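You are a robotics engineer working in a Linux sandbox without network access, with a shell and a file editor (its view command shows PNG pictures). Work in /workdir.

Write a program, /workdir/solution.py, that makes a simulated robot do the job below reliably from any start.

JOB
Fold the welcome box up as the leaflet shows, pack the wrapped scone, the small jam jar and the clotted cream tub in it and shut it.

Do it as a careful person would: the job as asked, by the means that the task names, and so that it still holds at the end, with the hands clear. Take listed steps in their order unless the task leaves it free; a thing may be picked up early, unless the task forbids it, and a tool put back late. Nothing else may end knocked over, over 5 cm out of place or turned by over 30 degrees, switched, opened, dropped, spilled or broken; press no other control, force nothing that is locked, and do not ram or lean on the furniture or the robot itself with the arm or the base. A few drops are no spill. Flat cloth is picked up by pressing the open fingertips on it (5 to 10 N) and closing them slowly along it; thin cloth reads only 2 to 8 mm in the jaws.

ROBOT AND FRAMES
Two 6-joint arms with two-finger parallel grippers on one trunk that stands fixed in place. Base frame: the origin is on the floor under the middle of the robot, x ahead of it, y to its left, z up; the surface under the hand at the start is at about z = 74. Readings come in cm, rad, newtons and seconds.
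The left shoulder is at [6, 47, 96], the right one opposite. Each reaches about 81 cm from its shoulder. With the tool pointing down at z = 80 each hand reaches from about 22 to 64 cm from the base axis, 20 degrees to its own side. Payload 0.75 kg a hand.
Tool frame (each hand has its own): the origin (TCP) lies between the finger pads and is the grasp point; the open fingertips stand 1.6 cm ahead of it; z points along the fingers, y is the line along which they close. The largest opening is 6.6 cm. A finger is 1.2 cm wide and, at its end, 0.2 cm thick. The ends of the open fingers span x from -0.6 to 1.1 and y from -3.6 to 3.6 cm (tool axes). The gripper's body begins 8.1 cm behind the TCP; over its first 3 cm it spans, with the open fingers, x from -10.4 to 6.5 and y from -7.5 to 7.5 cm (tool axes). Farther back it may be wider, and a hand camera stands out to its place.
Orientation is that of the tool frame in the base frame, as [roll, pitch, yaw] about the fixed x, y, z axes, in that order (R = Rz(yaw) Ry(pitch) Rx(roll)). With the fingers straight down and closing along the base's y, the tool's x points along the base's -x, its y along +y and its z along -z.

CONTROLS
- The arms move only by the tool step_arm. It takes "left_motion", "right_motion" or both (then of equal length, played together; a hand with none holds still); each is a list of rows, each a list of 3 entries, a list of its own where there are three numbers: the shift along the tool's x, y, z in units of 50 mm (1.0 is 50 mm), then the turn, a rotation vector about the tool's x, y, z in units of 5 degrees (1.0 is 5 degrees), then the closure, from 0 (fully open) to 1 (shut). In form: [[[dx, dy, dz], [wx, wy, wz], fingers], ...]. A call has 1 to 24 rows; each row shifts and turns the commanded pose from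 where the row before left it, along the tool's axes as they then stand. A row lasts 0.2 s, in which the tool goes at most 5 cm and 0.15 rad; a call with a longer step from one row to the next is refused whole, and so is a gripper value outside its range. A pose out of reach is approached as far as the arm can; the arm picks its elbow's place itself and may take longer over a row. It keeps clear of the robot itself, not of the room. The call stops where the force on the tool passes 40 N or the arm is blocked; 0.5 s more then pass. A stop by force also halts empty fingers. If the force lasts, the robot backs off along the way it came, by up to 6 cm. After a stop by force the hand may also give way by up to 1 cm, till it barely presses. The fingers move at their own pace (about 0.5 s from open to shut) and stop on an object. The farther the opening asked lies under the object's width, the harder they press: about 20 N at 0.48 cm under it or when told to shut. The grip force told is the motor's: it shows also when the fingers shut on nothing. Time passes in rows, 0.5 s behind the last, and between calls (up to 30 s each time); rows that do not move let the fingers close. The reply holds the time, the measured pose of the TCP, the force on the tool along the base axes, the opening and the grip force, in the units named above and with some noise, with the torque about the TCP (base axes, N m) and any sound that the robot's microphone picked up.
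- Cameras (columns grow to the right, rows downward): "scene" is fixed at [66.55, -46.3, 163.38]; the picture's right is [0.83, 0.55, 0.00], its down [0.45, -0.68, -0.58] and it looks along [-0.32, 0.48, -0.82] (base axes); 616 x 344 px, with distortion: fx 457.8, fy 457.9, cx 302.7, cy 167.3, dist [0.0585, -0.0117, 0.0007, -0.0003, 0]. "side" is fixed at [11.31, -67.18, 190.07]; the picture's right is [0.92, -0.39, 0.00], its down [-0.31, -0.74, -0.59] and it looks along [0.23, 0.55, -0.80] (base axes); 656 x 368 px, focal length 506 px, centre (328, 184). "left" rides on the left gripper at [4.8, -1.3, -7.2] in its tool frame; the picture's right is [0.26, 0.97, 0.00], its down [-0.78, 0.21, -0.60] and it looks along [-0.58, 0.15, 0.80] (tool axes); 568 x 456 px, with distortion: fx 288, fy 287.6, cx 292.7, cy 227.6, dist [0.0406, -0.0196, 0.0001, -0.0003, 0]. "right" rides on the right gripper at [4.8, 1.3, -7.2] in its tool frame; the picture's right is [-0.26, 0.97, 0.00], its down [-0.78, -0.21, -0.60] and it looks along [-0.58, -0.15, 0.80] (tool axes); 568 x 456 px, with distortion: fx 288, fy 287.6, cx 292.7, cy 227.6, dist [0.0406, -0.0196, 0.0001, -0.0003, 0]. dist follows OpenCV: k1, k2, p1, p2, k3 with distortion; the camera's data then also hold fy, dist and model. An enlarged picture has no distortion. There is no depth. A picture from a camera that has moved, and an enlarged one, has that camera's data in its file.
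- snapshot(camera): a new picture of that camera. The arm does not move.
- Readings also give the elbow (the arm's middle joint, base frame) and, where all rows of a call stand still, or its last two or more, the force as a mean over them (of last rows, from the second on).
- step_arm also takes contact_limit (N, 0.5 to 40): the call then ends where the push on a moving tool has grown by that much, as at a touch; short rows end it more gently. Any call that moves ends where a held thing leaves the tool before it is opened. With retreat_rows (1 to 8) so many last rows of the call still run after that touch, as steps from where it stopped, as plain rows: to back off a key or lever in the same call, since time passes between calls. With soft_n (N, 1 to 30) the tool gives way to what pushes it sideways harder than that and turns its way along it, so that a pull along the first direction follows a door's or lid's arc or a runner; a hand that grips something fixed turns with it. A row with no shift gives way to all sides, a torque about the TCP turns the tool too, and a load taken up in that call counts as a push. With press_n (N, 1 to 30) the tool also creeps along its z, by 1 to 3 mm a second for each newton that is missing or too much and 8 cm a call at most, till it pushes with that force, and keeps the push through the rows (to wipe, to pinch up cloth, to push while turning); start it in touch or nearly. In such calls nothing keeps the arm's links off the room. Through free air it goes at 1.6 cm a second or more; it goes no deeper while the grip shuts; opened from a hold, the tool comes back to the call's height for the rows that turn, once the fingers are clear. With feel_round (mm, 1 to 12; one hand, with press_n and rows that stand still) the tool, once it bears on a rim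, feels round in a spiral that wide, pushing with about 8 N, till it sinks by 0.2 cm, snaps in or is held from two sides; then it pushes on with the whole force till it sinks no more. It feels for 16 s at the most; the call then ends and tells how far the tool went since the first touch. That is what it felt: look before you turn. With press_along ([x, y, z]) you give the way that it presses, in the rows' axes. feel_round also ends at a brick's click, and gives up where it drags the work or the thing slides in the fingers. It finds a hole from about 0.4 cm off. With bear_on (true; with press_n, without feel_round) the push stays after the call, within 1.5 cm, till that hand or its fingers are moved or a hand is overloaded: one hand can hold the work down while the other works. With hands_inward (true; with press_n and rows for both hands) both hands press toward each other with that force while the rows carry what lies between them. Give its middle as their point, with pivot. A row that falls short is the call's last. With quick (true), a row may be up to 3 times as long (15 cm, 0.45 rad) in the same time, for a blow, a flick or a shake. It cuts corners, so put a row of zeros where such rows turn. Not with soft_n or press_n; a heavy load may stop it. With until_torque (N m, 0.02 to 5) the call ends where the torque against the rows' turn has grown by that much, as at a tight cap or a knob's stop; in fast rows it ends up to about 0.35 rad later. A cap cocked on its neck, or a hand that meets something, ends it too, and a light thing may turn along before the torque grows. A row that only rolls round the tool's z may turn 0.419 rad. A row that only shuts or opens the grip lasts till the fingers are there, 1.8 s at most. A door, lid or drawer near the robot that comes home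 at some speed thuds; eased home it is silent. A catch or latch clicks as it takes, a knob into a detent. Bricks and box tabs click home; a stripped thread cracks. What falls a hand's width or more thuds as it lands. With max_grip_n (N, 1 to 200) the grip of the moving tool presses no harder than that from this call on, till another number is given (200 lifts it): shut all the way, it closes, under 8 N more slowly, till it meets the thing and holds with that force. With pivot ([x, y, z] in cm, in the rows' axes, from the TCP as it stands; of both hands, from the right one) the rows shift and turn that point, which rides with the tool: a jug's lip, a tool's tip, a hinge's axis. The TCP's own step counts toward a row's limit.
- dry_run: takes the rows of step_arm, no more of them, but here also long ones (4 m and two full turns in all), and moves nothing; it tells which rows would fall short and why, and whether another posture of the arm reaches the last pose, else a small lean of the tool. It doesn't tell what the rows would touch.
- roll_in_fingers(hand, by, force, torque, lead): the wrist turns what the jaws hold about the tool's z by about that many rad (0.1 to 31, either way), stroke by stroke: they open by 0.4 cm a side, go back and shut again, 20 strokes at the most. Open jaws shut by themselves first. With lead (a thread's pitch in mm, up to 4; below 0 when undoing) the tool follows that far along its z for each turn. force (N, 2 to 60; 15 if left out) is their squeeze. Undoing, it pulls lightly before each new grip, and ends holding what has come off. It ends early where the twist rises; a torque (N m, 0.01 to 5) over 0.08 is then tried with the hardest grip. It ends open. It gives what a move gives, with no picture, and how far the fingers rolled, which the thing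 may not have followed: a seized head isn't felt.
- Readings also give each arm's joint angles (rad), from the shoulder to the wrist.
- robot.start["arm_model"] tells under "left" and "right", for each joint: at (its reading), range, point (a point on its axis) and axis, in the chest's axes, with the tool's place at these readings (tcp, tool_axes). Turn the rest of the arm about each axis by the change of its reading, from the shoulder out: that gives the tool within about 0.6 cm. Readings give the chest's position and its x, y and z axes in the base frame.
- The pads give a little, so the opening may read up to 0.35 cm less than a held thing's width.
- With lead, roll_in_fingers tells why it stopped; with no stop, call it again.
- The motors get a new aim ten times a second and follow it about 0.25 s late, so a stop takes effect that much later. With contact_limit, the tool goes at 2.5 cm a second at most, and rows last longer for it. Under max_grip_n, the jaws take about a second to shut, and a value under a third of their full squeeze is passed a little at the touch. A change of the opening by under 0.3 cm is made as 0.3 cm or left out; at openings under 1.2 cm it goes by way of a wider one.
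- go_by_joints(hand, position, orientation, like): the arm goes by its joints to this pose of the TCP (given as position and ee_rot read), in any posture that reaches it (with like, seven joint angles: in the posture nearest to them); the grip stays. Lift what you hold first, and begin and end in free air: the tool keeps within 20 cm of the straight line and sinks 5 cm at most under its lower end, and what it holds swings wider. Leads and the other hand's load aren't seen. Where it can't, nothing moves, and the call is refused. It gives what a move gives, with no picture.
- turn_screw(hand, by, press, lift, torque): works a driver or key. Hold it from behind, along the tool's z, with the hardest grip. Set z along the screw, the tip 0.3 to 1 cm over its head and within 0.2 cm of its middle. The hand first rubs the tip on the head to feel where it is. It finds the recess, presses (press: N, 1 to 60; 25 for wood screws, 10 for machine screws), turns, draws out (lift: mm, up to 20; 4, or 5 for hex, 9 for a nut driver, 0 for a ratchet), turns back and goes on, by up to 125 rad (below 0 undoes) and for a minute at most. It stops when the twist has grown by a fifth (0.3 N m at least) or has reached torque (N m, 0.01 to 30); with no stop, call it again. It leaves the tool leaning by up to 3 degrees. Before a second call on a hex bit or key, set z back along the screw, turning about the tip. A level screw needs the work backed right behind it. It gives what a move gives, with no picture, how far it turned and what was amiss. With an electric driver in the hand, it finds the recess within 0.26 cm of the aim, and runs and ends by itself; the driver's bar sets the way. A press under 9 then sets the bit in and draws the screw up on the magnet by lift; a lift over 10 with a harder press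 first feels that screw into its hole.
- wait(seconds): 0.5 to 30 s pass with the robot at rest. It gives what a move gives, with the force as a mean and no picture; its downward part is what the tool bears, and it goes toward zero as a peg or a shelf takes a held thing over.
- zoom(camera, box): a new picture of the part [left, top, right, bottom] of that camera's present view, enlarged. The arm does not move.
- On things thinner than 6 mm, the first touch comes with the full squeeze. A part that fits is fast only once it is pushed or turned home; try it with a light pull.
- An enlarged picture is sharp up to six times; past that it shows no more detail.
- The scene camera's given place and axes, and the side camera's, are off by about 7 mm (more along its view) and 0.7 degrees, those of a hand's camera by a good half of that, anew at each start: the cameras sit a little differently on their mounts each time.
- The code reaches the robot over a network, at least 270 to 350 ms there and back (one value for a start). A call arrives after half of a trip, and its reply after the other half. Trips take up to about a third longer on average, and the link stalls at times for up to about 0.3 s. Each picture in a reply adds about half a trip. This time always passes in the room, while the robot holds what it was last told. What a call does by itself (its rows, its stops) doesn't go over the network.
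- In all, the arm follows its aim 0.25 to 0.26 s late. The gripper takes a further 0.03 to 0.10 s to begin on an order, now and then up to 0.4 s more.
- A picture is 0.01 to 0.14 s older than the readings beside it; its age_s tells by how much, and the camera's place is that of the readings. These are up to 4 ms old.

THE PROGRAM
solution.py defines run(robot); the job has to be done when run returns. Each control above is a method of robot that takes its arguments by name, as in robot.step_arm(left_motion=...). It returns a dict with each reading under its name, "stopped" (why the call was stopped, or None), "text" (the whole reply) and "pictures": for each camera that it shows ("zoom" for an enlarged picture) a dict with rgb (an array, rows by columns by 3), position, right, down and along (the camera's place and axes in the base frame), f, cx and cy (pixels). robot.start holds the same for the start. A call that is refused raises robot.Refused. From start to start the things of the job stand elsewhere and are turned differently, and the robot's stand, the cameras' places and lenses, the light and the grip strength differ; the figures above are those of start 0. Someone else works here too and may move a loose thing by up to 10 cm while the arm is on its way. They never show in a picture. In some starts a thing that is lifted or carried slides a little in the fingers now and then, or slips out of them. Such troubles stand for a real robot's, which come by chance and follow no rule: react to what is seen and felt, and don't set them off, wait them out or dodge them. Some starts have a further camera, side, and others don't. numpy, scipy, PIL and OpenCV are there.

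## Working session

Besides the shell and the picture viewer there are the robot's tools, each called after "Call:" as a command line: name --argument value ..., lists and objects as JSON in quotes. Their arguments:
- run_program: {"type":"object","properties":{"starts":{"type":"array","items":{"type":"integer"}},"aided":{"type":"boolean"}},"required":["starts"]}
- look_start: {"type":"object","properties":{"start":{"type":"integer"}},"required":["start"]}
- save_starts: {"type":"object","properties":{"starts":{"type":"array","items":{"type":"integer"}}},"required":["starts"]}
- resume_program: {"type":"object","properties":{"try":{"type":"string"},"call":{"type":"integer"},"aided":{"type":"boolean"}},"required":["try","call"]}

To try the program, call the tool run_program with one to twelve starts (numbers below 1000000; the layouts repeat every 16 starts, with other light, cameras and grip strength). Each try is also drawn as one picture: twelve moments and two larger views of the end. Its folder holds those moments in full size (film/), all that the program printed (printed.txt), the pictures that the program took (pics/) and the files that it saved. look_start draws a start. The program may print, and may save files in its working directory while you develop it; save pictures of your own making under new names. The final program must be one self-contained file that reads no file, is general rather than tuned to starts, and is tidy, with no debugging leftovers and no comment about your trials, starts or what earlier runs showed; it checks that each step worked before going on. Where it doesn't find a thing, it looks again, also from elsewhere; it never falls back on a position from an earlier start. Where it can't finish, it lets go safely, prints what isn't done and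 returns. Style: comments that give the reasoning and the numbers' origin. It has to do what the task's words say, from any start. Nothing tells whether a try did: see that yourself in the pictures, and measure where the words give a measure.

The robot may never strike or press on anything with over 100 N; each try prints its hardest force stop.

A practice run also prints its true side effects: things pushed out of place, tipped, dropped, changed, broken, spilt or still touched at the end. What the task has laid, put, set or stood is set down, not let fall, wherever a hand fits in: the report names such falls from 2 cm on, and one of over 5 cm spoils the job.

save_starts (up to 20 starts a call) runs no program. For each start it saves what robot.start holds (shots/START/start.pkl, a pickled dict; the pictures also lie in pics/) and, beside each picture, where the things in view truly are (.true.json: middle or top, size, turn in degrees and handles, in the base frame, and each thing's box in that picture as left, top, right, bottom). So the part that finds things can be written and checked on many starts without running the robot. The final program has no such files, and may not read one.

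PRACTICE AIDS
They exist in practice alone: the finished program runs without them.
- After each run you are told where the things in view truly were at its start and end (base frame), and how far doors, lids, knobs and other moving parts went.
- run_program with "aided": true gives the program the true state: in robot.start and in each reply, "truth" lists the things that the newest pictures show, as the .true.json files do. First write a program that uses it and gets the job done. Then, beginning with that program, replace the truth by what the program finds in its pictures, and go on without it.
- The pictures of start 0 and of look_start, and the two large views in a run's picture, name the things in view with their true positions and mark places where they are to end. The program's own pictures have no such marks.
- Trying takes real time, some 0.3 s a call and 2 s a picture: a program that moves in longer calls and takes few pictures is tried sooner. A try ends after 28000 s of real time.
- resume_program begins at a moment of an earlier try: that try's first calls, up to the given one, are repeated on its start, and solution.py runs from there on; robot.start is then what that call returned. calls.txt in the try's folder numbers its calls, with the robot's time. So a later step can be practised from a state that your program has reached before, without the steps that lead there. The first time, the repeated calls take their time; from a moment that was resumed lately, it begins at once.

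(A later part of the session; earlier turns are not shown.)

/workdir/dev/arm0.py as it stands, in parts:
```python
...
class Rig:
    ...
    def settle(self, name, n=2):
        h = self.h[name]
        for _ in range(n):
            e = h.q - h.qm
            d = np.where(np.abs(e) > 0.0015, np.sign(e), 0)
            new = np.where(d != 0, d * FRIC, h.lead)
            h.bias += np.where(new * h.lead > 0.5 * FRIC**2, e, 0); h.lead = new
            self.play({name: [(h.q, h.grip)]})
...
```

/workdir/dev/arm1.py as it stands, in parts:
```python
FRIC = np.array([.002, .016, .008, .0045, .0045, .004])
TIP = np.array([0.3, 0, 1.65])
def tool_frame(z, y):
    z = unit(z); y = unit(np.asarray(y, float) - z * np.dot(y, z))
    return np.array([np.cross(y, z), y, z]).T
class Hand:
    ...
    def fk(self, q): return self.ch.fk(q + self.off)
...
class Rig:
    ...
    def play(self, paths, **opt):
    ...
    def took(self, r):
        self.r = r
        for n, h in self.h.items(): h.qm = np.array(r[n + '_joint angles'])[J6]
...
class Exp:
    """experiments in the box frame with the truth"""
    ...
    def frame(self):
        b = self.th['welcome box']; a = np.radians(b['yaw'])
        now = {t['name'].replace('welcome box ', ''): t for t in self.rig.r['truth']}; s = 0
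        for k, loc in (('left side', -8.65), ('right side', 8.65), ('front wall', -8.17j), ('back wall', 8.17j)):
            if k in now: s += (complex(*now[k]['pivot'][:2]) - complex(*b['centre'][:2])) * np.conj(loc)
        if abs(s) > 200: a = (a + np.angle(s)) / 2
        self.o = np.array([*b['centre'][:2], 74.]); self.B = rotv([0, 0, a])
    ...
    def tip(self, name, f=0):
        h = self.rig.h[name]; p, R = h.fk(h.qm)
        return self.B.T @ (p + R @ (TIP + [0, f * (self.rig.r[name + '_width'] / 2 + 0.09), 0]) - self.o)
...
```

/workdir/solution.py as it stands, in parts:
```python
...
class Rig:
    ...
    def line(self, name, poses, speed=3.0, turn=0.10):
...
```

```bash
cd /workdir; cat dev/kin.py dev/cam.py dev/arm1.py; diff <(cat dev/kin.py dev/cam.py dev/arm1.py) solution.py
```

```text
import numpy as np
from scipy.spatial.transform import Rotation as Rot

def rotv(w): return Rot.from_rotvec(np.asarray(w, float)).as_matrix()
def logr(R): return Rot.from_matrix(R).as_rotvec()
def rpy(a): return Rot.from_euler('xyz', a).as_matrix()
def unit(v):
    v = np.asarray(v, float); return v / np.linalg.norm(v)
J6 = [0, 1, 3, 4, 5, 6]
def axis_rot(a, t):
    c, s = np.cos(t), np.sin(t); x, y, z = a
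    return c*np.eye(3) + s*np.array([[0,-z,y],[z,0,-x],[-y,x,0]]) + (1-c)*np.outer(a, a)

class Chain:
    def __init__(self, m, chest):
        self.q0 = np.array(m['at'])[J6]
        self.lim = np.array(m['range'])[J6]
        self.pt = np.array(m['point'])[J6] + chest
        self.ax = np.array([unit(m['axis'][j]) for j in J6])
        self.p0 = np.array(m['tcp']) + chest
        u, _, vt = np.linalg.svd(np.array(m['tool_axes']).T)
        self.R0 = u @ vt
    def fk(self, q, full=False):
        R = np.eye(3); t = np.zeros(3); pts = []; axs = []
        for j in range(6):
            pts.append(R @ self.pt[j] + t); axs.append(R @ self.ax[j])
            Rj = axis_rot(self.ax[j], q[j] - self.q0[j])
            t = R @ (self.pt[j] - Rj @ self.pt[j]) + t; R = R @ Rj
        p = R @ self.p0 + t
        if full: return p, R @ self.R0, np.array(pts), np.array(axs)
        return p, R @ self.R0
    def jac(self, q):
        p, R, pts, axs = self.fk(q, True)
        return p, R, np.vstack([np.cross(axs, p - pts).T, axs.T])
    def ik(self, p, R, q, n=60):
        q = np.array(q, float); W = np.array([1, 1, 1, 20, 20, 20.])
        for _ in range(n):
            pc, Rc, J = self.jac(q)
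            e = np.r_[p - pc, logr(R @ Rc.T)] * W
            if np.linalg.norm(e) < 1e-3: break
            J = J * W[:, None]
            dq = np.linalg.solve(J.T @ J + 0.3 * np.eye(6), J.T @ e)
            q = np.clip(q + dq * min(1, 0.3 / (np.abs(dq).max() + 1e-9)), self.lim[:, 0], self.lim[:, 1])
        return q, np.linalg.norm(e)
import cv2
class Cam:
    def __init__(self, pic):
        self.rgb = pic.get('rgb')
        self.p = np.array(pic['position'], float)
        u, _, vt = np.linalg.svd(np.array([pic['right'], pic['down'], pic['along']], float).T)
        self.R = u @ vt
        self.fx = pic['f']; self.fy = pic.get('fy', pic['f']); self.cx = pic['cx']; self.cy = pic['cy']
        self.dist = np.array(pic.get('dist', np.zeros(5)), float)
    def project(self, P):
        c = (np.asarray(P, float) - self.p) @ self.R
        z = np.maximum(c[..., 2], 1e-3)
        x = c[..., 0] / z; y = c[..., 1] / z
        r2 = np.minimum(x*x + y*y, 2.5); k1, k2, p1, p2, k3 = self.dist
        k = 1 + r2*(k1 + r2*(k2 + r2*k3))
        return np.stack([self.fx*(x*k + 2*p1*x*y + p2*(r2 + 2*x*x)) + self.cx,
                         self.fy*(y*k + p1*(r2 + 2*y*y) + 2*p2*x*y) + self.cy], -1)
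    def rays(self, uv):
        K = np.array([[self.fx, 0, self.cx], [0, self.fy, self.cy], [0, 0, 1.]])
        xy = cv2.undistortPoints(np.asarray(uv, float).reshape(-1, 1, 2), K, self.dist).reshape(-1, 2)
        return np.c_[xy, np.ones(len(xy))] @ self.R.T
    def on_plane(self, uv, z):
        d = self.rays(uv)
        return self.p + d * ((z - self.p[2]) / d[:, 2])[:, None]
FRIC = np.array([.002, .016, .008, .0045, .0045, .004])
TIP = np.array([0.3, 0, 1.65])
def tool_frame(z, y):
    z = unit(z); y = unit(np.asarray(y, float) - z * np.dot(y, z))
    return np.array([np.cross(y, z), y, z]).T
class Hand:
    def __init__(self, name, start):
        self.name = name
        self.ch = Chain(start['arm_model'][name], np.array([0, 0, 96.]))
        self.off = np.zeros(6)
        self.q = self.ch.q0.copy(); self.qm = self.q.copy(); self.qc = self.q.copy()
        self.cmd = self.ch.fk(self.q); self.grip = 0.; self.lead = np.zeros(6); self.bias = np.zeros(6)
    def fk(self, q): return self.ch.fk(q + self.off)
    def ik(self, p, R, q):
        q, e = self.ch.ik(p, R, q + self.off); return q - self.off, e
    def row(self, qc, grip):
        p, R = self.ch.fk(qc); p0, R0 = self.cmd
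        d = R0.T @ (p - p0); w = logr(R0.T @ R)
        d *= min(1, 4.9 / (np.linalg.norm(d) + 1e-9)); w *= min(1, 0.147 / (np.linalg.norm(w) + 1e-9))
        self.cmd = (p0 + R0 @ d, R0 @ rotv(w)); self.qc = qc
        return [list(d / 5), list(w / np.radians(5)), float(grip)]
class Rig:
    def __init__(self, robot):
        self.robot = robot; self.r = robot.start
        self.h = {n: Hand(n, robot.start) for n in ('left', 'right')}
    def play(self, paths, **opt):
        n = max(len(p) for p in paths.values()); rows = {}
        for name, path in paths.items():
            h = self.h[name]; rows[name] = []
            for k in range(n):
                q, g = path[min(k, len(path) - 1)]
                h.lead = np.clip(h.lead + 2.0 * (q - h.q), -FRIC, FRIC); h.q = q; h.grip = g
                rows[name].append(h.row(q + h.lead + h.bias, g))
        for i in range(0, n, 24):
            self.took(self.robot.step_arm(**{k + '_motion': v[i:i + 24] for k, v in rows.items()}, **opt))
            extra = {k: v for k, v in self.r.items() if k not in self.robot.start and 'mean force' not in k and 'allow a turn' not in k}
            if self.r['stopped'] or extra: print('NOTE', self.r['stopped'], extra)
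    def took(self, r):
        self.r = r
        for n, h in self.h.items(): h.qm = np.array(r[n + '_joint angles'])[J6]
    def line(self, name, poses, speed=3.0, turn=0.10):
        h = self.h[name]; q = h.q; p0, R0 = h.fk(q); g0 = h.grip; out = []; worst = 0
        for p, R, g in poses:
            w = logr(R0.T @ R); n = int(max(np.linalg.norm(p - p0) / speed, np.linalg.norm(w) / turn) + 0.999) or 1
            for i in range(1, n + 1):
                q, e = h.ik(p0 + (p - p0) * i / n, R0 @ rotv(w * i / n), q); worst = max(worst, e)
                out.append((q, g0 + (g - g0) * i / n))
            p0, R0, g0 = p, R, g
        if worst > 0.1: print('IK short', name, np.round(p, 1), round(worst, 2))
        return out
    def move(self, speed=3.0, **kw):
        self.play({n: self.line(n, p, speed) for n, p in kw.items()})
def width_of(g): return 6.6 * (1 - g)
class Exp:
    """experiments in the box frame with the truth"""
    def __init__(self, robot):
        self.robot = robot; self.rig = Rig(robot); self.th = {}
        self.rig.h['left'].off = np.radians([.58,.55,-.01,-1.97,-.62,-.9]); self.rig.h['right'].off = np.radians([-1.13,.52,-.6,1.6,1.73,-4.96])
        self.upd(); self.frame()
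    def upd(self):
        for t in self.rig.r.get('truth', []): self.th[t['name'].replace('welcome box ', '')] = t
    def frame(self):
        b = self.th['welcome box']; a = np.radians(b['yaw'])
        now = {t['name'].replace('welcome box ', ''): t for t in self.rig.r['truth']}; s = 0
        for k, loc in (('left side', -8.65), ('right side', 8.65), ('front wall', -8.17j), ('back wall', 8.17j)):
            if k in now: s += (complex(*now[k]['pivot'][:2]) - complex(*b['centre'][:2])) * np.conj(loc)
        if abs(s) > 200: a = (a + np.angle(s)) / 2
        self.o = np.array([*b['centre'][:2], 74.]); self.B = rotv([0, 0, a])
    def pose(self, at, z, y, g, f=0):
        """fingertip f (+1/-1 along tool y, 0 the middle) at box point at"""
        R = self.B @ tool_frame(z, y)
        return self.o + self.B @ np.array(at, float) - R @ (TIP + [0, f * (width_of(g) / 2 + 0.09), 0]), R, g
    def tip(self, name, f=0):
        h = self.rig.h[name]; p, R = h.fk(h.qm)
        return self.B.T @ (p + R @ (TIP + [0, f * (self.rig.r[name + '_width'] / 2 + 0.09), 0]) - self.o)
    def say(self, tag, name=None, f=0):
        self.upd(); b = self.th['welcome box']
        s = ' '.join('%s=%.1f' % (''.join(w[0] for w in k.split()) if k != 'lid' else k, t['now']) for k, t in sorted(self.th.items()) if abs(t.get('now', 0)) > 0.25)
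        t = '' if name is None else 'tip%s F%s' % (np.round(self.tip(name, f), 2).tolist(), np.round(self.B.T @ self.rig.r[name + '_wrist_force']).astype(int).tolist())
        print(tag, t, 'box', np.round(self.B.T @ (np.array(b['centre']) - self.o), 1).tolist(), b['yaw'], b['tilt'], s, self.rig.r.get('sound', ''))
148a149,162
> def run(robot):
>     E=Exp(robot); rig=E.rig; P=E.pose; V=0
>     def L(th,w,dz,g,u=-7.75,lean=-0.05):
>         t=np.radians(th); R=E.B@tool_frame([-np.sin(t),lean,-np.cos(t)],[np.cos(t),0,-np.sin(t)])
>         return E.o+E.B@np.array([u,V,0.3+dz])-R@(TIP+[0,w/2+0.09,0]),R,g
>     rig.move(left=[L(-3,6.6,8,0),L(-3,6.6,1.5,0)])
>     rig.move(0.6,left=[L(-3,6.6,-1.2,0)]); E.say('down in','left',1); E.say('down out','left',-1)
>     rig.play({'left':[(rig.h['left'].q,1)]*5},max_grip_n=5); E.say('pinch %s %s'%(rig.r['left_width'],rig.r['left_grip_force']),'left',-1)
>     robot.snapshot(camera='left')
>     for th in (0,4,10,20,30,40):
>         rig.play({'left':rig.line('left',[L(th,rig.r['left_width'],-1.2,1)],turn=0.04)}); E.say('th%d %s %s'%(th,rig.r['left_width'],rig.r['left_grip_force']),'left',-1)
>     robot.snapshot(camera='left')
>     rig.play({'left':[(rig.h['left'].q,0)]*4}); E.say('open','left',-1)
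>     rig.took(robot.wait(seconds=10)); E.say('wait')
```

View /workdir/start0/pics/000_scene.png

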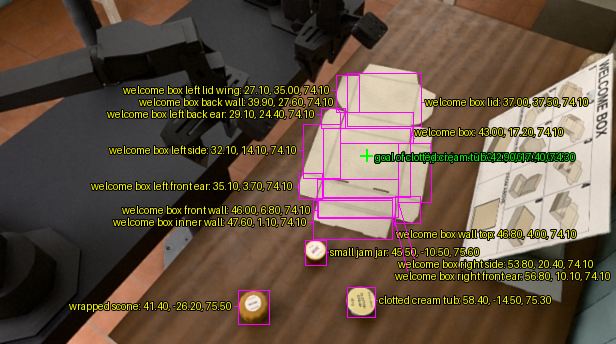

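```bash
cd /workdir; sed -n 1,40p dev/an_calib.py; cat runs/015_start5/printed.txt; ls runs/015_start5 runs/015_start5/pics; python3 -c "
import json
for t in json.load(open([__import__('glob').glob('shots/5/**/*scene*.true.json',recursive=True)][0][0]))[:30] if False else []: pass
import glob
f=glob.glob('shots/5/**/*.true.json',recursive=True); print(f)
d=json.load(open(f[0])); 
d=d if isinstance(d,list) else d.get('things',d)
for t in d: print(t)
" | cut -c1-420
```

```text
import pickle,sys,numpy as np
exec(open('dev/kin.py').read()); exec(open('dev/cam.py').read())
from scipy.optimize import least_squares
np.set_printoptions(precision=2,suppress=True,linewidth=170)
HALF=[(2.8,-19.12),(3.05,-19.42),(6.15,-19.42),(6.42,-19.12),(7.95,-19.12),(8.27,-13.5),(8.68,-13.5),(8.68,-8.85),(8.55,-8.2),(8.6,-7.85),(8.9,-7.85),(8.9,-13.73),(12.55,-13.73),(13.58,-11.7),(13.58,-7.82),(13.78,-7.82),(13.78,7.82),(13.6,7.82),(13.6,11.72),(12.58,13.73),(8.9,13.73),(8.9,7.82),(8.6,7.82),(8.55,8.17),(8.55,13.4),(8.18,13.42),(8.2,14.0),(8.95,14.2),(9.86,14.77),(10.79,15.78),(11.69,17.17),(12.55,18.9),(12.57,26.25),(8.22,27.95),(8.17,28.62),(7.66,28.68),(6.5,33.1)]
OUT=np.array(HALF+[(-u,v) for u,v in HALF[::-1]])
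def samples(step=0.4):
    P=[];N=[]
    for a,b in zip(OUT,np.roll(OUT,-1,0)):
        L=np.linalg.norm(b-a)
        if L<1.0 or (8.4<abs(a[0])<9 and 8.4<abs(b[0])<9): continue
        t=(b-a)/L
        for s in np.arange(0.25,L-0.2,step): P.append(a+t*s); N.append([t[1],-t[0]])
    return np.array(P),np.array(N)
SP,SN=samples()
def box_pose(truth):
    loc={'welcome box':(0,0),'welcome box back wall':(0,10.82),'welcome box front wall':(0,-10.83),'welcome box inner wall':(0,-16.76),'welcome box left back ear':(-11.3,10.76),'welcome box left front ear':(-11.3,-10.76),'welcome box right back ear':(11.3,10.76),'welcome box right front ear':(11.3,-10.76),'welcome box left side':(-11.32,0),'welcome box right side':(11.32,0),'welcome box lid':(0,21.14),'welcome box wall top':(0,-13.81)}
    A=np.array([loc[t['name']] for t in truth if t['name'] in loc]); B=np.array([t['centre'][:2] for t in truth if t['name'] in loc])
    a=A-A.mean(0); b=B-B.mean(0); yaw=np.arctan2((a[:,0]*b[:,1]-a[:,1]*b[:,0]).sum(),(a*b).sum())
    R=np.array([[np.cos(yaw),-np.sin(yaw)],[np.sin(yaw),np.cos(yaw)]]); return B.mean(0)-R@A.mean(0),R
def fit(pic,o,R2):
    c=Cam(pic); p0,R0=c.p.copy(),c.R.copy()
    W=SP@R2.T+o; Nw=SN@R2.T
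    facing=((c.p[:2]-W)*Nw).sum(1)>0
    P=np.c_[W,np.where(facing,74.27,74.27)]; Q=np.c_[W+0.05*Nw,P[:,2]]
    g=cv2.GaussianBlur(c.rgb.astype(np.float32)[...,1],(0,0),0.7); H,Wd=g.shape
    x=np.zeros(6)
    def setx(x): c.p=p0+x[:3]; c.R=rotv(x[3:])@R0
    for it,rng in enumerate((45,35,25,12,6,4,3)):
        setx(x); uv=c.project(P); n=c.project(Q)-uv
        t=c.project(P+0.05*np.c_[-Nw[:,1],Nw[:,0],0*Nw[:,0]])-uv; nn=np.c_[t[:,1],-t[:,0]]; nn/=np.linalg.norm(nn,axis=1)[:,None]+1e-9; n=nn*np.sign((nn*n).sum(1))[:,None]
        s=np.arange(-rng-3,rng+3.01,0.5); pts=(uv[:,None]+s[None,:,None]*n[:,None]).astype(np.float32)
        prof=cv2.remap(g,pts[...,0],pts[...,1],cv2.INTER_LINEAR,borderValue=-1000)
        d=prof[:,4:-8]-prof[:,8:-4]; ok=(prof[:,:-12]>120)&(prof[:,12:]>33)&(prof[:,12:]<0.7*prof[:,:-12])
        d=np.where(ok,d,0); k=d.argmax(1); good=(d.max(1)>25)&(k>0)&(k<d.shape[1]-1)
        i=np.arange(len(k)); kk=np.clip(k,1,d.shape[1]-2); a,b,cc=d[i,kk-1],d[i,kk],d[i,kk+1]
        off=s[6:-6][kk]+0.5*np.clip(0.5*(a-cc)/np.minimum(a-2*b+cc,-1e-3),-.5,.5)
        tg=uv+off[:,None]*n
        def res(x):
            setx(x); return np.r_[((c.project(P[good])-tg[good])*n[good]).sum(1),x[:3]/0.7,x[3:]/0.07]
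down in tip[-7.83, -0.22, 0.11] F[-5, 5, 19] box [0.0, 0.0, 0.1] -6.0 0  
down out tip[-14.6, -0.15, -0.27] F[-5, 5, 19] box [0.0, 0.0, 0.1] -6.0 0  
pinch 6.43 3.6 tip[-14.62, -0.12, -0.26] F[-9, 11, 21] box [0.0, 0.0, 0.1] -6.0 0  
th0 5.75 6.5 tip[-13.78, -0.35, -0.06] F[-9, 9, 12] box [0.2, -0.1, 0.1] -6.0 0  
th4 3.5 1.0 tip[-11.91, -0.27, 0.25] F[-4, 6, 8] box [-0.1, -0.1, 0.1] -6.0 0  
th10 1.02 0.1 tip[-9.91, -0.3, 0.19] F[-10, 11, 10] box [-0.5, -0.2, 0.1] -7.0 0  
th20 0.0 11.4 tip[-8.67, -0.5, 0.07] F[-17, 14, 9] box [-0.2, -0.3, 0.1] -7.0 0  
IK short left [37.8  3.5 74.6] 6.6
th30 0.0 11.2 tip[-6.63, -1.17, 4.67] F[-16, 13, 1] box [0.1, -0.4, 0.2] -6.0 0  
IK short left [38.1  3.5 74.4] 19.03
NOTE None {'left hand out of reach, approached as far as the arm can': 'row 3 (row 3: the arm is stretched; short by 1.2 cm and 0.017 rad)'}
th40 0.0 11.3 tip[-7.24, -0.42, 11.57] F[0, -1, -5] box [0.1, -0.4, 0.2] -6.0 0  
open tip[-10.12, -0.27, 13.67] F[-1, 0, -5] box [0.1, -0.4, 0.2] -6.0 0  
wait  box [0.1, -0.4, 0.2] -6.0 0  
runs/015_start5:
calls.txt
film
film.png
pics
printed.txt
solution.py

runs/015_start5/pics:
000_left.json
000_left.png
000_right.json
000_right.png
000_scene.json
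000_scene.png
000_side.json
000_side.png
006_left.json
006_left.png
015_left.json
015_left.png
['shots/5/pics/000_side.true.json', 'shots/5/pics/000_scene.true.json', 'shots/5/pics/000_right.true.json', 'shots/5/pics/000_left.true.json']
{'name': 'welcome box', 'centre': [44.8, 3.0, 74.1], 'size': [17.3, 16.3, 0.3], 'yaw': -6.0, 'tilt': 0, 'foot_top_z': [74.0, 74.3], 'box': [278, 202, 352, 232]}
{'name': 'wrapped scone', 'centre': [61.6, -16.2, 75.5], 'size': [5.6, 5.6, 3.1], 'yaw': 135.0, 'tilt': 0, 'foot_top_z': [74.0, 77.1], 'box': [231, 181, 252, 197]}
{'name': 'welcome box inside', 'top': [44.8, 3.2, 74.3], 'size': [14.6, 12.6], 'yaw': -6.0}
{'name': 'small jam jar', 'centre': [44.7, -21.6, 75.6], 'size': [4.3, 4.3, 3.2], 'yaw': 63.0, 'tilt': 0, 'foot_top_z': [74.0, 77.2], 'box': [292, 170, 306, 184]}
{'name': 'clotted cream tub', 'centre': [38.3, -30.2, 75.3], 'size': [5.4, 5.4, 2.6], 'yaw': -17.0, 'tilt': 0, 'foot_top_z': [74.0, 76.6], 'box': [307, 160, 324, 173]}
{'name': 'welcome box left side', 'centre': [33.6, 4.3, 74.1], 'moves': 'turns', 'axis': [0.11, 0.99, 0.0], 'pivot': [36.2, 4.0, 74.1], 'now': -0.0, 'shut_open': [90.0, 0.0], 'box': [344, 201, 374, 229]}
{'name': 'welcome box left back ear', 'centre': [34.8, 15.0, 74.1], 'handles': [[36.1, 17.1, 74.1]], 'moves': 'turns', 'axis': [0.99, -0.11, 0.0], 'pivot': [34.4, 12.0, 74.1], 'now': 0.0, 'shut_open': [90.0, 0.0], 'box': [353, 227, 376, 241]}
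{'name': 'welcome box back wall', 'centre': [46.0, 13.8, 74.1], 'moves': 'turns', 'axis': [0.99, -0.11, 0.0], 'pivot': [45.7, 11.1, 74.1], 'now': -0.0, 'shut_open': [90.0, 0.0], 'box': [278, 229, 355, 243]}
{'name': 'welcome box left front ear', 'centre': [32.4, -6.4, 74.1], 'handles': [[33.2, -8.8, 74.1]], 'moves': 'turns', 'axis': [-0.99, 0.11, 0.0], 'pivot': [32.7, -3.5, 74.1], 'now': -0.0, 'shut_open': [90.0, 0.0], 'box': [343, 193, 363, 202]}
{'name': 'welcome box front wall', 'centre': [43.6, -7.7, 74.1], 'moves': 'turns', 'axis': [-0.99, 0.11, 0.0], 'pivot': [43.9, -5.1, 74.1], 'now': -0.0, 'shut_open': [90.0, 0.0], 'box': [278, 194, 344, 204]}
{'name': 'welcome box inner wall', 'centre': [43.0, -13.6, 74.1], 'handles': [[42.8, -15.4, 74.1]], 'moves': 'turns', 'axis': [-0.99, 0.11, 0.0], 'pivot': [43.3, -11.0, 74.1], 'now': -0.0, 'shut_open': [90.0, 0.0], 'box': [280, 186, 340, 195]}
{'name': 'welcome box left lid wing', 'centre': [37.0, 25.5, 74.1], 'handles': [[35.5, 26.9, 74.1]], 'moves': 'turns', 'axis': [0.11, 0.99, 0.0], 'pivot': [39.0, 24.9, 74.1], 'now': 0.0, 'shut_open': [90.0, 0.0], 'box': [354, 240, 384, 274]}
{'name': 'welcome box wall top', 'centre': [43.3, -10.7, 74.1], 'moves': 'turns', 'axis': [-0.99, 0.11, 0.0], 'pivot': [43.3, -10.4, 74.1], 'now': -0.0, 'shut_open': [90.0, 0.0], 'box': [279, 193, 340, 196]}
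{'name': 'welcome box lid', 'centre': [47.2, 24.0, 74.1], 'moves': 'turns', 'axis': [0.99, -0.11, 0.0], 'pivot': [46.3, 16.4, 74.1], 'now': 0.0, 'shut_open': [90.0, 0.0], 'box': [280, 239, 364, 280]}
{'name': 'welcome box right side', 'centre': [56.1, 1.8, 74.1], 'moves': 'turns', 'axis': [-0.11, -0.99, 0.0], 'pivot': [53.4, 2.1, 74.1], 'now': -0.0, 'shut_open': [90.0, 0.0], 'box': [256, 205, 278, 232]}
{'name': 'welcome box right back ear', 'centre': [57.2, 12.5, 74.1], 'handles': [[57.1, 14.8, 74.1]], 'moves': 'turns', 'axis': [0.99, -0.11, 0.0], 'pivot': [57.0, 9.5, 74.1], 'now': 0.0, 'shut_open': [90.0, 0.0], 'box': [256, 231, 277, 245]}
```

```bash
cd /workdir; grep -n "def settle" -A22 dev/arm0.py; python3 - <<'E'
import json
for s in (5,):
  for c in ('scene','left','right'):
    d=json.load(open(f'shots/{s}/pics/000_{c}.true.json')); d=d if isinstance(d,list) else d.get('things',d)
    for t in d:
        if 'handles' in t or 'flap' in t['name'] or 'goal' in t['name']: print(c,t['name'],t.get('handles'),t.get('centre'),t.get('shut_open'))
E
```

```text
43:    def settle(self, name, n=2):
44-        h = self.h[name]
45-        for _ in range(n):
46-            e = h.q - h.qm
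47-            d = np.where(np.abs(e) > 0.0015, np.sign(e), 0)
48-            new = np.where(d != 0, d * FRIC, h.lead)
49-            h.bias += np.where(new * h.lead > 0.5 * FRIC**2, e, 0); h.lead = new
50-            self.play({name: [(h.q, h.grip)]})
51-    def pose(self, name):
52-        return np.array(self.r[name + '_position']), rpy(self.r[name + '_ee_rot'])
scene welcome box left back ear [[36.1, 17.1, 74.1]] [34.8, 15.0, 74.1] [90.0, 0.0]
scene welcome box left front ear [[33.2, -8.8, 74.1]] [32.4, -6.4, 74.1] [90.0, 0.0]
scene welcome box inner wall [[42.8, -15.4, 74.1]] [43.0, -13.6, 74.1] [90.0, 0.0]
scene welcome box left lid wing [[35.5, 26.9, 74.1]] [37.0, 25.5, 74.1] [90.0, 0.0]
scene welcome box right back ear [[57.1, 14.8, 74.1]] [57.2, 12.5, 74.1] [90.0, 0.0]
left welcome box left back ear [[36.1, 17.1, 74.1]] [34.8, 15.0, 74.1] [90.0, 0.0]
left welcome box left front ear [[33.2, -8.8, 74.1]] [32.4, -6.4, 74.1] [90.0, 0.0]
left welcome box inner wall [[42.8, -15.4, 74.1]] [43.0, -13.6, 74.1] [90.0, 0.0]
left welcome box left lid wing [[35.5, 26.9, 74.1]] [37.0, 25.5, 74.1] [90.0, 0.0]
left welcome box right back ear [[57.1, 14.8, 74.1]] [57.2, 12.5, 74.1] [90.0, 0.0]
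right welcome box left back ear [[36.1, 17.1, 74.1]] [34.8, 15.0, 74.1] [90.0, 0.0]
right welcome box left front ear [[33.2, -8.8, 74.1]] [32.4, -6.4, 74.1] [90.0, 0.0]
right welcome box inner wall [[42.8, -15.4, 74.1]] [43.0, -13.6, 74.1] [90.0, 0.0]
right welcome box left lid wing [[35.5, 26.9, 74.1]] [37.0, 25.5, 74.1] [90.0, 0.0]
right welcome box right back ear [[57.1, 14.8, 74.1]] [57.2, 12.5, 74.1] [90.0, 0.0]
```

```bash
cd /workdir; python3 - <<'E'
s=open('dev/arm1.py').read()
s=s.replace('''    def move(self, speed=3.0, **kw):''','''    def settle(self, *names, n=3, tol=0.06):
        for _ in range(n):
            todo = {}
            for name in names:
                h = self.h[name]; e = h.q - h.qm
                if np.linalg.norm(h.fk(h.q)[0] - h.fk(h.qm)[0]) < tol: continue
                d = np.where(np.abs(e) > 0.0008, np.sign(e), 0)
                new = np.where(d != 0, d * FRIC, h.lead)
                h.bias += np.where(new * h.lead > 0.5 * FRIC**2, e, 0); h.lead = new
                todo[name] = [(h.q, h.grip)]
            if not todo: break
            self.play(todo)
    def grip(self, name, g, rows=4, **opt):
        self.play({name: [(self.h[name].q, g)] * rows}, **opt)
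    def move(self, speed=3.0, **kw):''')
open('dev/arm1.py','w').write(s)
E
cat > dev/mk.sh <<'E'
#!/bin/bash
# usage: dev/mk.sh < body
cd /workdir; cat dev/kin.py dev/cam.py dev/arm1.py > solution.py; cat >> solution.py; python3 -m py_compile solution.py
E
chmod +x dev/mk.sh
dev/mk.sh <<'E'
def run(robot):
    E=Exp(robot); rig=E.rig; P=E.pose; V=10.8
    def L(u,z,w,g=None,lean=0.0):
        R=E.B@tool_frame([lean,0,-1],[1,0,0])
        return E.o+E.B@np.array([u,V,z])-R@(TIP+[0,w/2+0.09,0]),R,(1-w/6.6 if g is None else g)
    def say(t): E.say('%s w%s g%s out%s'%(t,rig.r['left_width'],rig.r['left_grip_force'],np.round(E.tip('left',-1),2).tolist()),'left',1)
    W=5.3
    rig.move(left=[L(-8.72,8,W),L(-8.72,1.5,W)]); rig.move(0.5,left=[L(-8.72,0.6,W)]); rig.settle('left',n=5); say('above')
    robot.snapshot(camera='left')
    rig.move(0.3,left=[L(-8.72,-0.5,W)]); say('down')
    robot.snapshot(camera='left')
    rig.grip('left',1,6,max_grip_n=8); say('pinch')
    robot.snapshot(camera='left')
    for z in (0.3,0.8,1.5,2.5,4):
        rig.move(0.5,left=[L(-8.72,z,W,1)]); say('up%s'%z)
    robot.snapshot(camera='left')
    rig.took(robot.wait(seconds=5)); say('wait')
E
```

```text
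(no output)
```

Call:
run_program --starts '[5]' --aided true

```text
start 5: the program ran to its end; ended at 31 s after 19 calls; force stops 0; side effects: cream tea box left back ear is still touched; picture: runs/016_start5/film.png
truly, at the start (base frame, cm): welcome box middle [44.8, 3.0, 74.1], turned -6.0 degrees; wrapped scone middle [61.6, -16.2, 75.5], turned 135.0 degrees; welcome box inside top [44.8, 3.2, 74.3], turned -6.0 degrees; small jam jar middle [44.7, -21.6, 75.6], turned 63.0 degrees; clotted cream tub middle [38.3, -30.2, 75.3], turned -17.0 degrees; welcome box left side middle [33.6, 4.3, 74.1], turned to -0.0 degrees (shut 90.0, open 0.0); welcome box left back ear middle [34.8, 15.0, 74.1], turned to 0.0 degrees (shut 90.0, open 0.0); welcome box back wall middle [46.0, 13.8, 74.1], turned to -0.0 degrees (shut 90.0, open 0.0); welcome box left front ear middle [32.4, -6.4, 74.1], turned to -0.0 degrees (shut 90.0, open 0.0); welcome box front wall middle [43.6, -7.7, 74.1], turned to -0.0 degrees (shut 90.0, open 0.0); welcome box inner wall middle [43.0, -13.6, 74.1], turned to -0.0 degrees (shut 90.0, open 0.0); welcome box left lid wing middle [37.0, 25.5, 74.1], turned to 0.0 degrees (shut 90.0, open 0.0); welcome box wall top middle [43.3, -10.7, 74.1], turned to -0.0 degrees (shut 90.0, open 0.0); welcome box lid middle [47.2, 24.0, 74.1], turned to 0.0 degrees (shut 90.0, open 0.0); welcome box right side middle [56.1, 1.8, 74.1], turned to -0.0 degrees (shut 90.0, open 0.0); welcome box right back ear middle [57.2, 12.5, 74.1], turned to 0.0 degrees (shut 90.0, open 0.0)
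truly, at the end (base frame, cm): welcome box middle [44.7, 3.1, 77.7], turned -6.0 degrees; wrapped scone middle [61.6, -16.2, 75.5], turned 135.0 degrees; welcome box inside top [44.7, 3.3, 77.9], turned -6.0 degrees; small jam jar middle [44.7, -21.6, 75.6], turned 63.0 degrees; clotted cream tub middle [38.3, -30.2, 75.3], turned -17.0 degrees; welcome box left back ear middle [34.5, 14.9, 78.4], turned to -2.0 degrees (shut 90.0, open 0.0); welcome box left side middle [33.4, 4.2, 78.1], turned to -2.5 degrees (shut 90.0, open 0.0); welcome box left lid wing middle [36.6, 25.5, 78.5], turned to 0.0 degrees (shut 90.0, open 0.0); welcome box back wall middle [45.7, 13.9, 78.1], turned to -1.4 degrees (shut 90.0, open 0.0); welcome box lid middle [46.7, 24.1, 78.1], turned to -0.4 degrees (shut 90.0, open 0.0); welcome box left front ear middle [32.4, -6.5, 77.7], turned to 0.0 degrees (shut 90.0, open 0.0); welcome box right back ear middle [56.9, 12.7, 77.6], turned to 0.0 degrees (shut 90.0, open 0.0); welcome box lid flap middle [47.7, 33.9, 78.1], turned to -0.0 degrees (shut 90.0, open 0.0); welcome box front wall middle [43.6, -7.7, 77.4], turned to -0.0 degrees (shut 90.0, open 0.0); welcome box right lid wing middle [56.9, 23.5, 77.7], turned to 0.0 degrees (shut 90.0, open 0.0); welcome box right side middle [55.9, 2.0, 77.3], turned to -0.0 degrees (shut 90.0, open 0.0)
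truly, parts that move: welcome box left side turns from 90 (shut) to 0 (open) degrees: -0 at the start, -2.5 to -0 on the way, -2.5 at the end; welcome box left back ear turns from 90 (shut) to 0 (open) degrees: 0 at the start, -2 to 0 on the way, -2 at the end; welcome box back wall turns from 90 (shut) to 0 (open) degrees: -0 at the start, -1.4 to -0 on the way, -1.4 at the end; welcome box left front ear turns from 90 (shut) to 0 (open) degrees: -0 at the start, -0 to -0 on the way, 0 at the end; welcome box front wall turns from 90 (shut) to 0 (open) degrees: -0 at the start, -0 to -0 on the way, -0 at the end; welcome box inner wall turns from 90 (shut) to 0 (open) degrees: -0 at the start, -0 to -0 on the way, -0 at the end; welcome box left lid wing turns from 90 (shut) to 0 (open) degrees: 0 at the start, 0 to 0 on the way, 0 at the end; welcome box wall top turns from 90 (shut) to 0 (open) degrees: -0 at the start, -0 to -0 on the way, -0 at the end
above w5.4 g0.0 out[-14.21, 10.75, 0.56] tip[-8.63, 10.73, 0.59] F[8, -6, -5] box [0.0, 0.0, 0.1] -6.0 0  
down w5.4 g0.1 out[-14.31, 10.82, -0.33] tip[-8.73, 10.83, -0.32] F[0, 0, 10] box [0.0, 0.0, 0.1] -6.0 0  
pinch w4.72 g6.7 out[-14.28, 10.8, -0.3] tip[-9.38, 10.75, -0.31] F[-5, 2, 13] box [-0.4, 0.1, 0.1] -6.0 0  
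up0.3 w4.7 g7.2 out[-14.29, 10.87, 0.01] tip[-9.41, 10.81, -0.01] F[6, -6, -8] box [-0.5, 0.1, 0.3] -6.0 1 bw=-0.4 ls=-0.3 
up0.8 w4.7 g7.4 out[-14.32, 10.9, 0.4] tip[-9.44, 10.84, 0.38] F[5, -5, -8] box [-0.5, 0.1, 0.6] -6.0 1 bw=-0.9 lbe=-0.3 ls=-1.2 
up1.5 w4.7 g7.3 out[-14.41, 11.03, 0.97] tip[-9.53, 10.99, 0.93] F[4, -3, -8] box [-0.5, 0.3, 0.9] -6.0 3 bw=-1.4 lbe=-0.6 ls=-2.2 lid=-0.4 
up2.5 w4.7 g7.6 out[-14.49, 11.11, 2.0] tip[-9.61, 11.07, 1.94] F[-1, 2, -8] box [-0.7, 0.4, 1.6] -6.0 4 bw=-1.4 lbe=-2.0 ls=-2.4 lid=-0.4 
up4 w4.7 g7.5 out[-14.18, 10.94, 3.6] tip[-9.3, 10.91, 3.57] F[0, 1, -7] box [-0.3, 0.3, 3.3] -6.0 3 bw=-1.4 lbe=-2.0 ls=-2.5 lid=-0.4 
wait w4.7 g7.2 out[-13.99, 10.81, 3.95] tip[-9.11, 10.77, 3.96] F[1, -2, -6] box [-0.2, 0.1, 3.7] -6.0 3 bw=-1.4 lbe=-2.0 ls=-2.5 lid=-0.4
```

```bash
cd /workdir
dev/mk.sh <<'E'
def run(robot):
    E=Exp(robot); rig=E.rig; P=E.pose; V=9.3
    def L(u,z,w,g=None,th=0.0):
        t=np.radians(th); R=E.B@tool_frame([-np.sin(t),0,-np.cos(t)],[np.cos(t),0,-np.sin(t)])
        return E.o+E.B@np.array([u,V,z])-R@(TIP+[0,w/2+0.09,0]),R,(1-w/6.6 if g is None else g)
    def say(t): E.say('%s w%s g%s'%(t,rig.r['left_width'],rig.r['left_grip_force']),'left',1)
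    W=5.3
    rig.move(left=[L(-8.72,8,W),L(-8.72,1.5,W)]); rig.move(0.5,left=[L(-8.72,0.6,W)]); rig.settle('left',n=5); say('above')
    rig.move(0.3,left=[L(-8.72,-0.5,W)]); say('down')
    rig.grip('left',1,6,max_grip_n=12); say('pinch')
    for th in (0,5,10,20,30,40,50):
        rig.play({'left':rig.line('left',[L(-9.0,0.3,4.7,1,th)],0.5,0.05)}); say('th%s'%th)
    robot.snapshot(camera='scene')
    rig.grip('left',0,4); say('open')
    p,R=rig.h['left'].fk(rig.h['left'].q)
    rig.move(1.0,left=[(p-3*R[:,2],R,0)]); say('back')
    for i in range(3): rig.took(robot.wait(seconds=5)); say('wait')
E
```

```text
(no output)
```

Call:
run_program --starts '[5]' --aided true

```text
start 5: the program ran to its end; ended at 47 s after 20 calls; force stops 0; side effects: none; picture: runs/017_start5/film.png
truly, at the start (base frame, cm): welcome box middle [44.8, 3.0, 74.1], turned -6.0 degrees; wrapped scone middle [61.6, -16.2, 75.5], turned 135.0 degrees; welcome box inside top [44.8, 3.2, 74.3], turned -6.0 degrees; small jam jar middle [44.7, -21.6, 75.6], turned 63.0 degrees; clotted cream tub middle [38.3, -30.2, 75.3], turned -17.0 degrees; welcome box left side middle [33.6, 4.3, 74.1], turned to -0.0 degrees (shut 90.0, open 0.0); welcome box left back ear middle [34.8, 15.0, 74.1], turned to 0.0 degrees (shut 90.0, open 0.0); welcome box back wall middle [46.0, 13.8, 74.1], turned to -0.0 degrees (shut 90.0, open 0.0); welcome box left front ear middle [32.4, -6.4, 74.1], turned to -0.0 degrees (shut 90.0, open 0.0); welcome box front wall middle [43.6, -7.7, 74.1], turned to -0.0 degrees (shut 90.0, open 0.0); welcome box inner wall middle [43.0, -13.6, 74.1], turned to -0.0 degrees (shut 90.0, open 0.0); welcome box left lid wing middle [37.0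, 25.5, 74.1], turned to 0.0 degrees (shut 90.0, open 0.0); welcome box wall top middle [43.3, -10.7, 74.1], turned to -0.0 degrees (shut 90.0, open 0.0); welcome box lid middle [47.2, 24.0, 74.1], turned to 0.0 degrees (shut 90.0, open 0.0); welcome box right side middle [56.1, 1.8, 74.1], turned to -0.0 degrees (shut 90.0, open 0.0); welcome box right back ear middle [57.2, 12.5, 74.1], turned to 0.0 degrees (shut 90.0, open 0.0)
truly, at the end (base frame, cm): welcome box middle [46.0, 2.5, 74.1], turned -6.0 degrees; wrapped scone middle [61.6, -16.2, 75.5], turned 135.0 degrees; welcome box inside top [46.0, 2.6, 74.3], turned -6.0 degrees; small jam jar middle [44.7, -21.6, 75.6], turned 63.0 degrees; clotted cream tub middle [38.3, -30.2, 75.3], turned -17.0 degrees; welcome box left back ear middle [36.2, 14.3, 75.2], turned to 1.0 degrees (shut 90.0, open 0.0); welcome box back wall middle [47.2, 13.2, 74.2], turned to 0.0 degrees (shut 90.0, open 0.0); welcome box left side middle [35.0, 3.7, 75.2], turned to 23.0 degrees (shut 90.0, open 0.0); welcome box left lid wing middle [38.1, 24.9, 74.2], turned to 0.1 degrees (shut 90.0, open 0.0); welcome box lid middle [48.3, 23.5, 74.2], turned to -0.0 degrees (shut 90.0, open 0.0); welcome box right back ear middle [58.4, 11.9, 74.2], turned to 0.1 degrees (shut 90.0, open 0.0); welcome box left front ear middle [33.8, -7.0, 75.2], turned to -0.0 degrees (shut 90.0, open 0.0); welcome box right side middle [57.3, 1.2, 74.2], turned to 1.1 degrees (shut 90.0, open 0.0); welcome box front wall middle [44.8, -8.3, 74.2], turned to 0.2 degrees (shut 90.0, open 0.0); welcome box right lid wing middle [58.5, 22.7, 74.2], turned to 0.3 degrees (shut 90.0, open 0.0); welcome box lid flap middle [49.4, 33.2, 74.2], turned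 to 0.0 degrees (shut 90.0, open 0.0)
truly, parts that move: welcome box left side turns from 90 (shut) to 0 (open) degrees: -0 at the start, -0 to 48.5 on the way, 23 at the end; welcome box left back ear turns from 90 (shut) to 0 (open) degrees: 0 at the start, -0.5 to 4.2 on the way, 1 at the end; welcome box back wall turns from 90 (shut) to 0 (open) degrees: -0 at the start, -0.3 to 0.6 on the way, 0 at the end; welcome box left front ear turns from 90 (shut) to 0 (open) degrees: -0 at the start, -0 to -0 on the way, -0 at the end; welcome box front wall turns from 90 (shut) to 0 (open) degrees: -0 at the start, -0 to 0.2 on the way, 0.2 at the end; welcome box inner wall turns from 90 (shut) to 0 (open) degrees: -0 at the start, -0 to -0 on the way, -0 at the end; welcome box left lid wing turns from 90 (shut) to 0 (open) degrees: 0 at the start, 0 to 0.1 on the way, 0.1 at the end; welcome box wall top turns from 90 (shut) to 0 (open) degrees: -0 at the start, -0 to -0 on the way, -0 at the end
above w5.4 g0.0 tip[-8.62, 9.29, 0.6] F[8, -6, -3] box [0.0, 0.0, 0.1] -6.0 0  
down w5.42 g0.6 tip[-8.75, 9.31, -0.31] F[-2, 3, 12] box [0.0, 0.0, 0.1] -6.0 0  
pinch w4.67 g11.4 tip[-9.2, 9.34, -0.36] F[-5, 4, 12] box [-0.2, 0.1, 0.2] -6.0 0  
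th0 w4.67 g12.3 tip[-9.52, 9.64, -0.34] F[4, -3, -7] box [-0.5, 0.3, 0.2] -6.0 0 lbe=0.7 ls=0.8 
th5 w4.67 g11.6 tip[-9.02, 9.13, 0.3] F[-10, 7, 3] box [-0.1, -0.1, 0.5] -6.0 2 bw=-0.3 lbe=-0.5 ls=3.2 
th10 w4.67 g11.9 tip[-9.12, 9.16, 0.33] F[-9, 8, 3] box [-0.1, -0.1, 0.5] -6.0 2 ls=7.8 rs=0.5 
th20 w4.67 g11.0 tip[-8.97, 9.08, 0.4] F[-10, 8, 3] box [0.0, -0.2, 0.5] -6.0 2 bw=0.5 lbe=-0.4 ls=17.6 rs=1.6 
th30 w4.67 g11.0 tip[-9.04, 9.23, 0.3] F[-12, 9, 4] box [0.0, -0.2, 0.4] -6.0 2 bw=0.6 lbe=-0.4 ls=27.5 rs=1.8 
th40 w4.67 g11.8 tip[-9.01, 9.19, 0.36] F[-16, 9, 4] box [0.1, -0.2, 0.4] -6.0 2 bw=0.5 lbe=-0.3 ls=37.8 rs=1.6 
th50 w4.67 g12.1 tip[-8.98, 9.19, 0.31] F[-17, 10, 5] box [0.1, -0.2, 0.3] -6.0 1 bw=0.4 ls=48.3 rs=1.4 
open w6.4 g0.1 tip[-8.55, 9.06, -0.14] F[12, -8, 4] box [0.5, -0.3, 0.2] -6.0 0 lbe=4.2 ls=23.5 rlw=0.3 rs=1.2 
IK short left [38.8 12.7 79.2] 4.16
back w6.58 g0.1 tip[-5.09, 8.56, 5.09] F[-20, 11, 2] box [1.2, -0.4, 0.1] -6.0 0 lbe=1.0 ls=23.0 rlw=0.3 rs=1.1 
wait w6.58 g0.1 tip[-5.05, 8.5, 5.13] F[-14, 8, 1] box [1.2, -0.4, 0.1] -6.0 0 lbe=1.0 ls=23.0 rlw=0.3 rs=1.1 
wait w6.58 g0.1 tip[-5.02, 8.49, 5.18] F[-9, 5, 2] box [1.2, -0.4, 0.1] -6.0 0 lbe=1.0 ls=23.0 rlw=0.3 rs=1.1 
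wait w6.58 g0.2 tip[-5.05, 8.51, 5.08] F[-6, 4, 1] box [1.2, -0.4, 0.1] -6.0 0 lbe=1.0 ls=23.0 rlw=0.3 rs=1.1
```

```bash
cd /workdir
dev/mk.sh <<'E'
def run(robot):
    E=Exp(robot); rig=E.rig; P=E.pose; V=9.3
    def L(u,z,w,g=None,th=0.0):
        t=np.radians(th); R=E.B@tool_frame([-np.sin(t),0,-np.cos(t)],[np.cos(t),0,-np.sin(t)])
        return E.o+E.B@np.array([u,V,z])-R@(TIP+[0,w/2+0.09,0]),R,(1-w/6.6 if g is None else g)
    def say(t): E.say(t,'left',0)
    W=5.3
    rig.move(left=[L(-8.72,8,W),L(-8.72,1.5,W)]); rig.move(0.5,left=[L(-8.72,0.6,W)]); rig.settle('left',n=5)
    rig.move(0.3,left=[L(-8.72,-0.5,W)])
    rig.grip('left',1,6,max_grip_n=12)
    rig.play({'left':rig.line('left',[L(-9.0,0.3,4.7,1,th) for th in (0,10,20,30,40,50,25)],0.5,0.08)})
    rig.grip('left',0.15,4); say('open')
    rig.move(1.0,left=[L(-9.0,4,4.7,0.15,20)]); rig.move(left=[L(-9.0,9,4.7,0.15,10)]); say('back'); E.frame()
    Z=[0.7,0,-0.7]; Y=[0,1,0]
    def A(phi,r=4.0): return P([-8.65-r*np.cos(np.radians(phi)),3,0.13+r*np.sin(np.radians(phi))],Z,Y,1)
    ZR=[0.25,0.55,-0.8]
    rig.move(left=[P([-17,3,8],Z,Y,1),P([-16,3,0.8],Z,Y,1)],right=[P([2,-4,10],ZR,[1,0,0],1),P([2,-4,2],ZR,[1,0,0],1)])
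    rig.move(0.6,left=[A(5,5.5),A(6,4.3)],right=[P([2,-4,-1.2],ZR,[1,0,0],1)]); say('under'); E.say('hold','right')
    last=6
    for tgt,w in ((40,0),(60,0),(85,0),(85,20),(100,0),(115,0),(135,0),(160,0)):
        rig.move(0.8,left=[A(a) for a in np.linspace(last,tgt,max(2,int((tgt-last)/12)))[1:]]); 
        if w: rig.took(robot.wait(seconds=w))
        say('to%d'%tgt)
        last=max(6,tgt*0.45-18)
        rig.move(1.0,left=[A(a) for a in np.linspace(tgt,last,max(2,int((tgt-last)/12)))[1:]]); say('  rel')
    rig.took(robot.wait(seconds=20)); say('wait')
E
```

```text
(no output)
```

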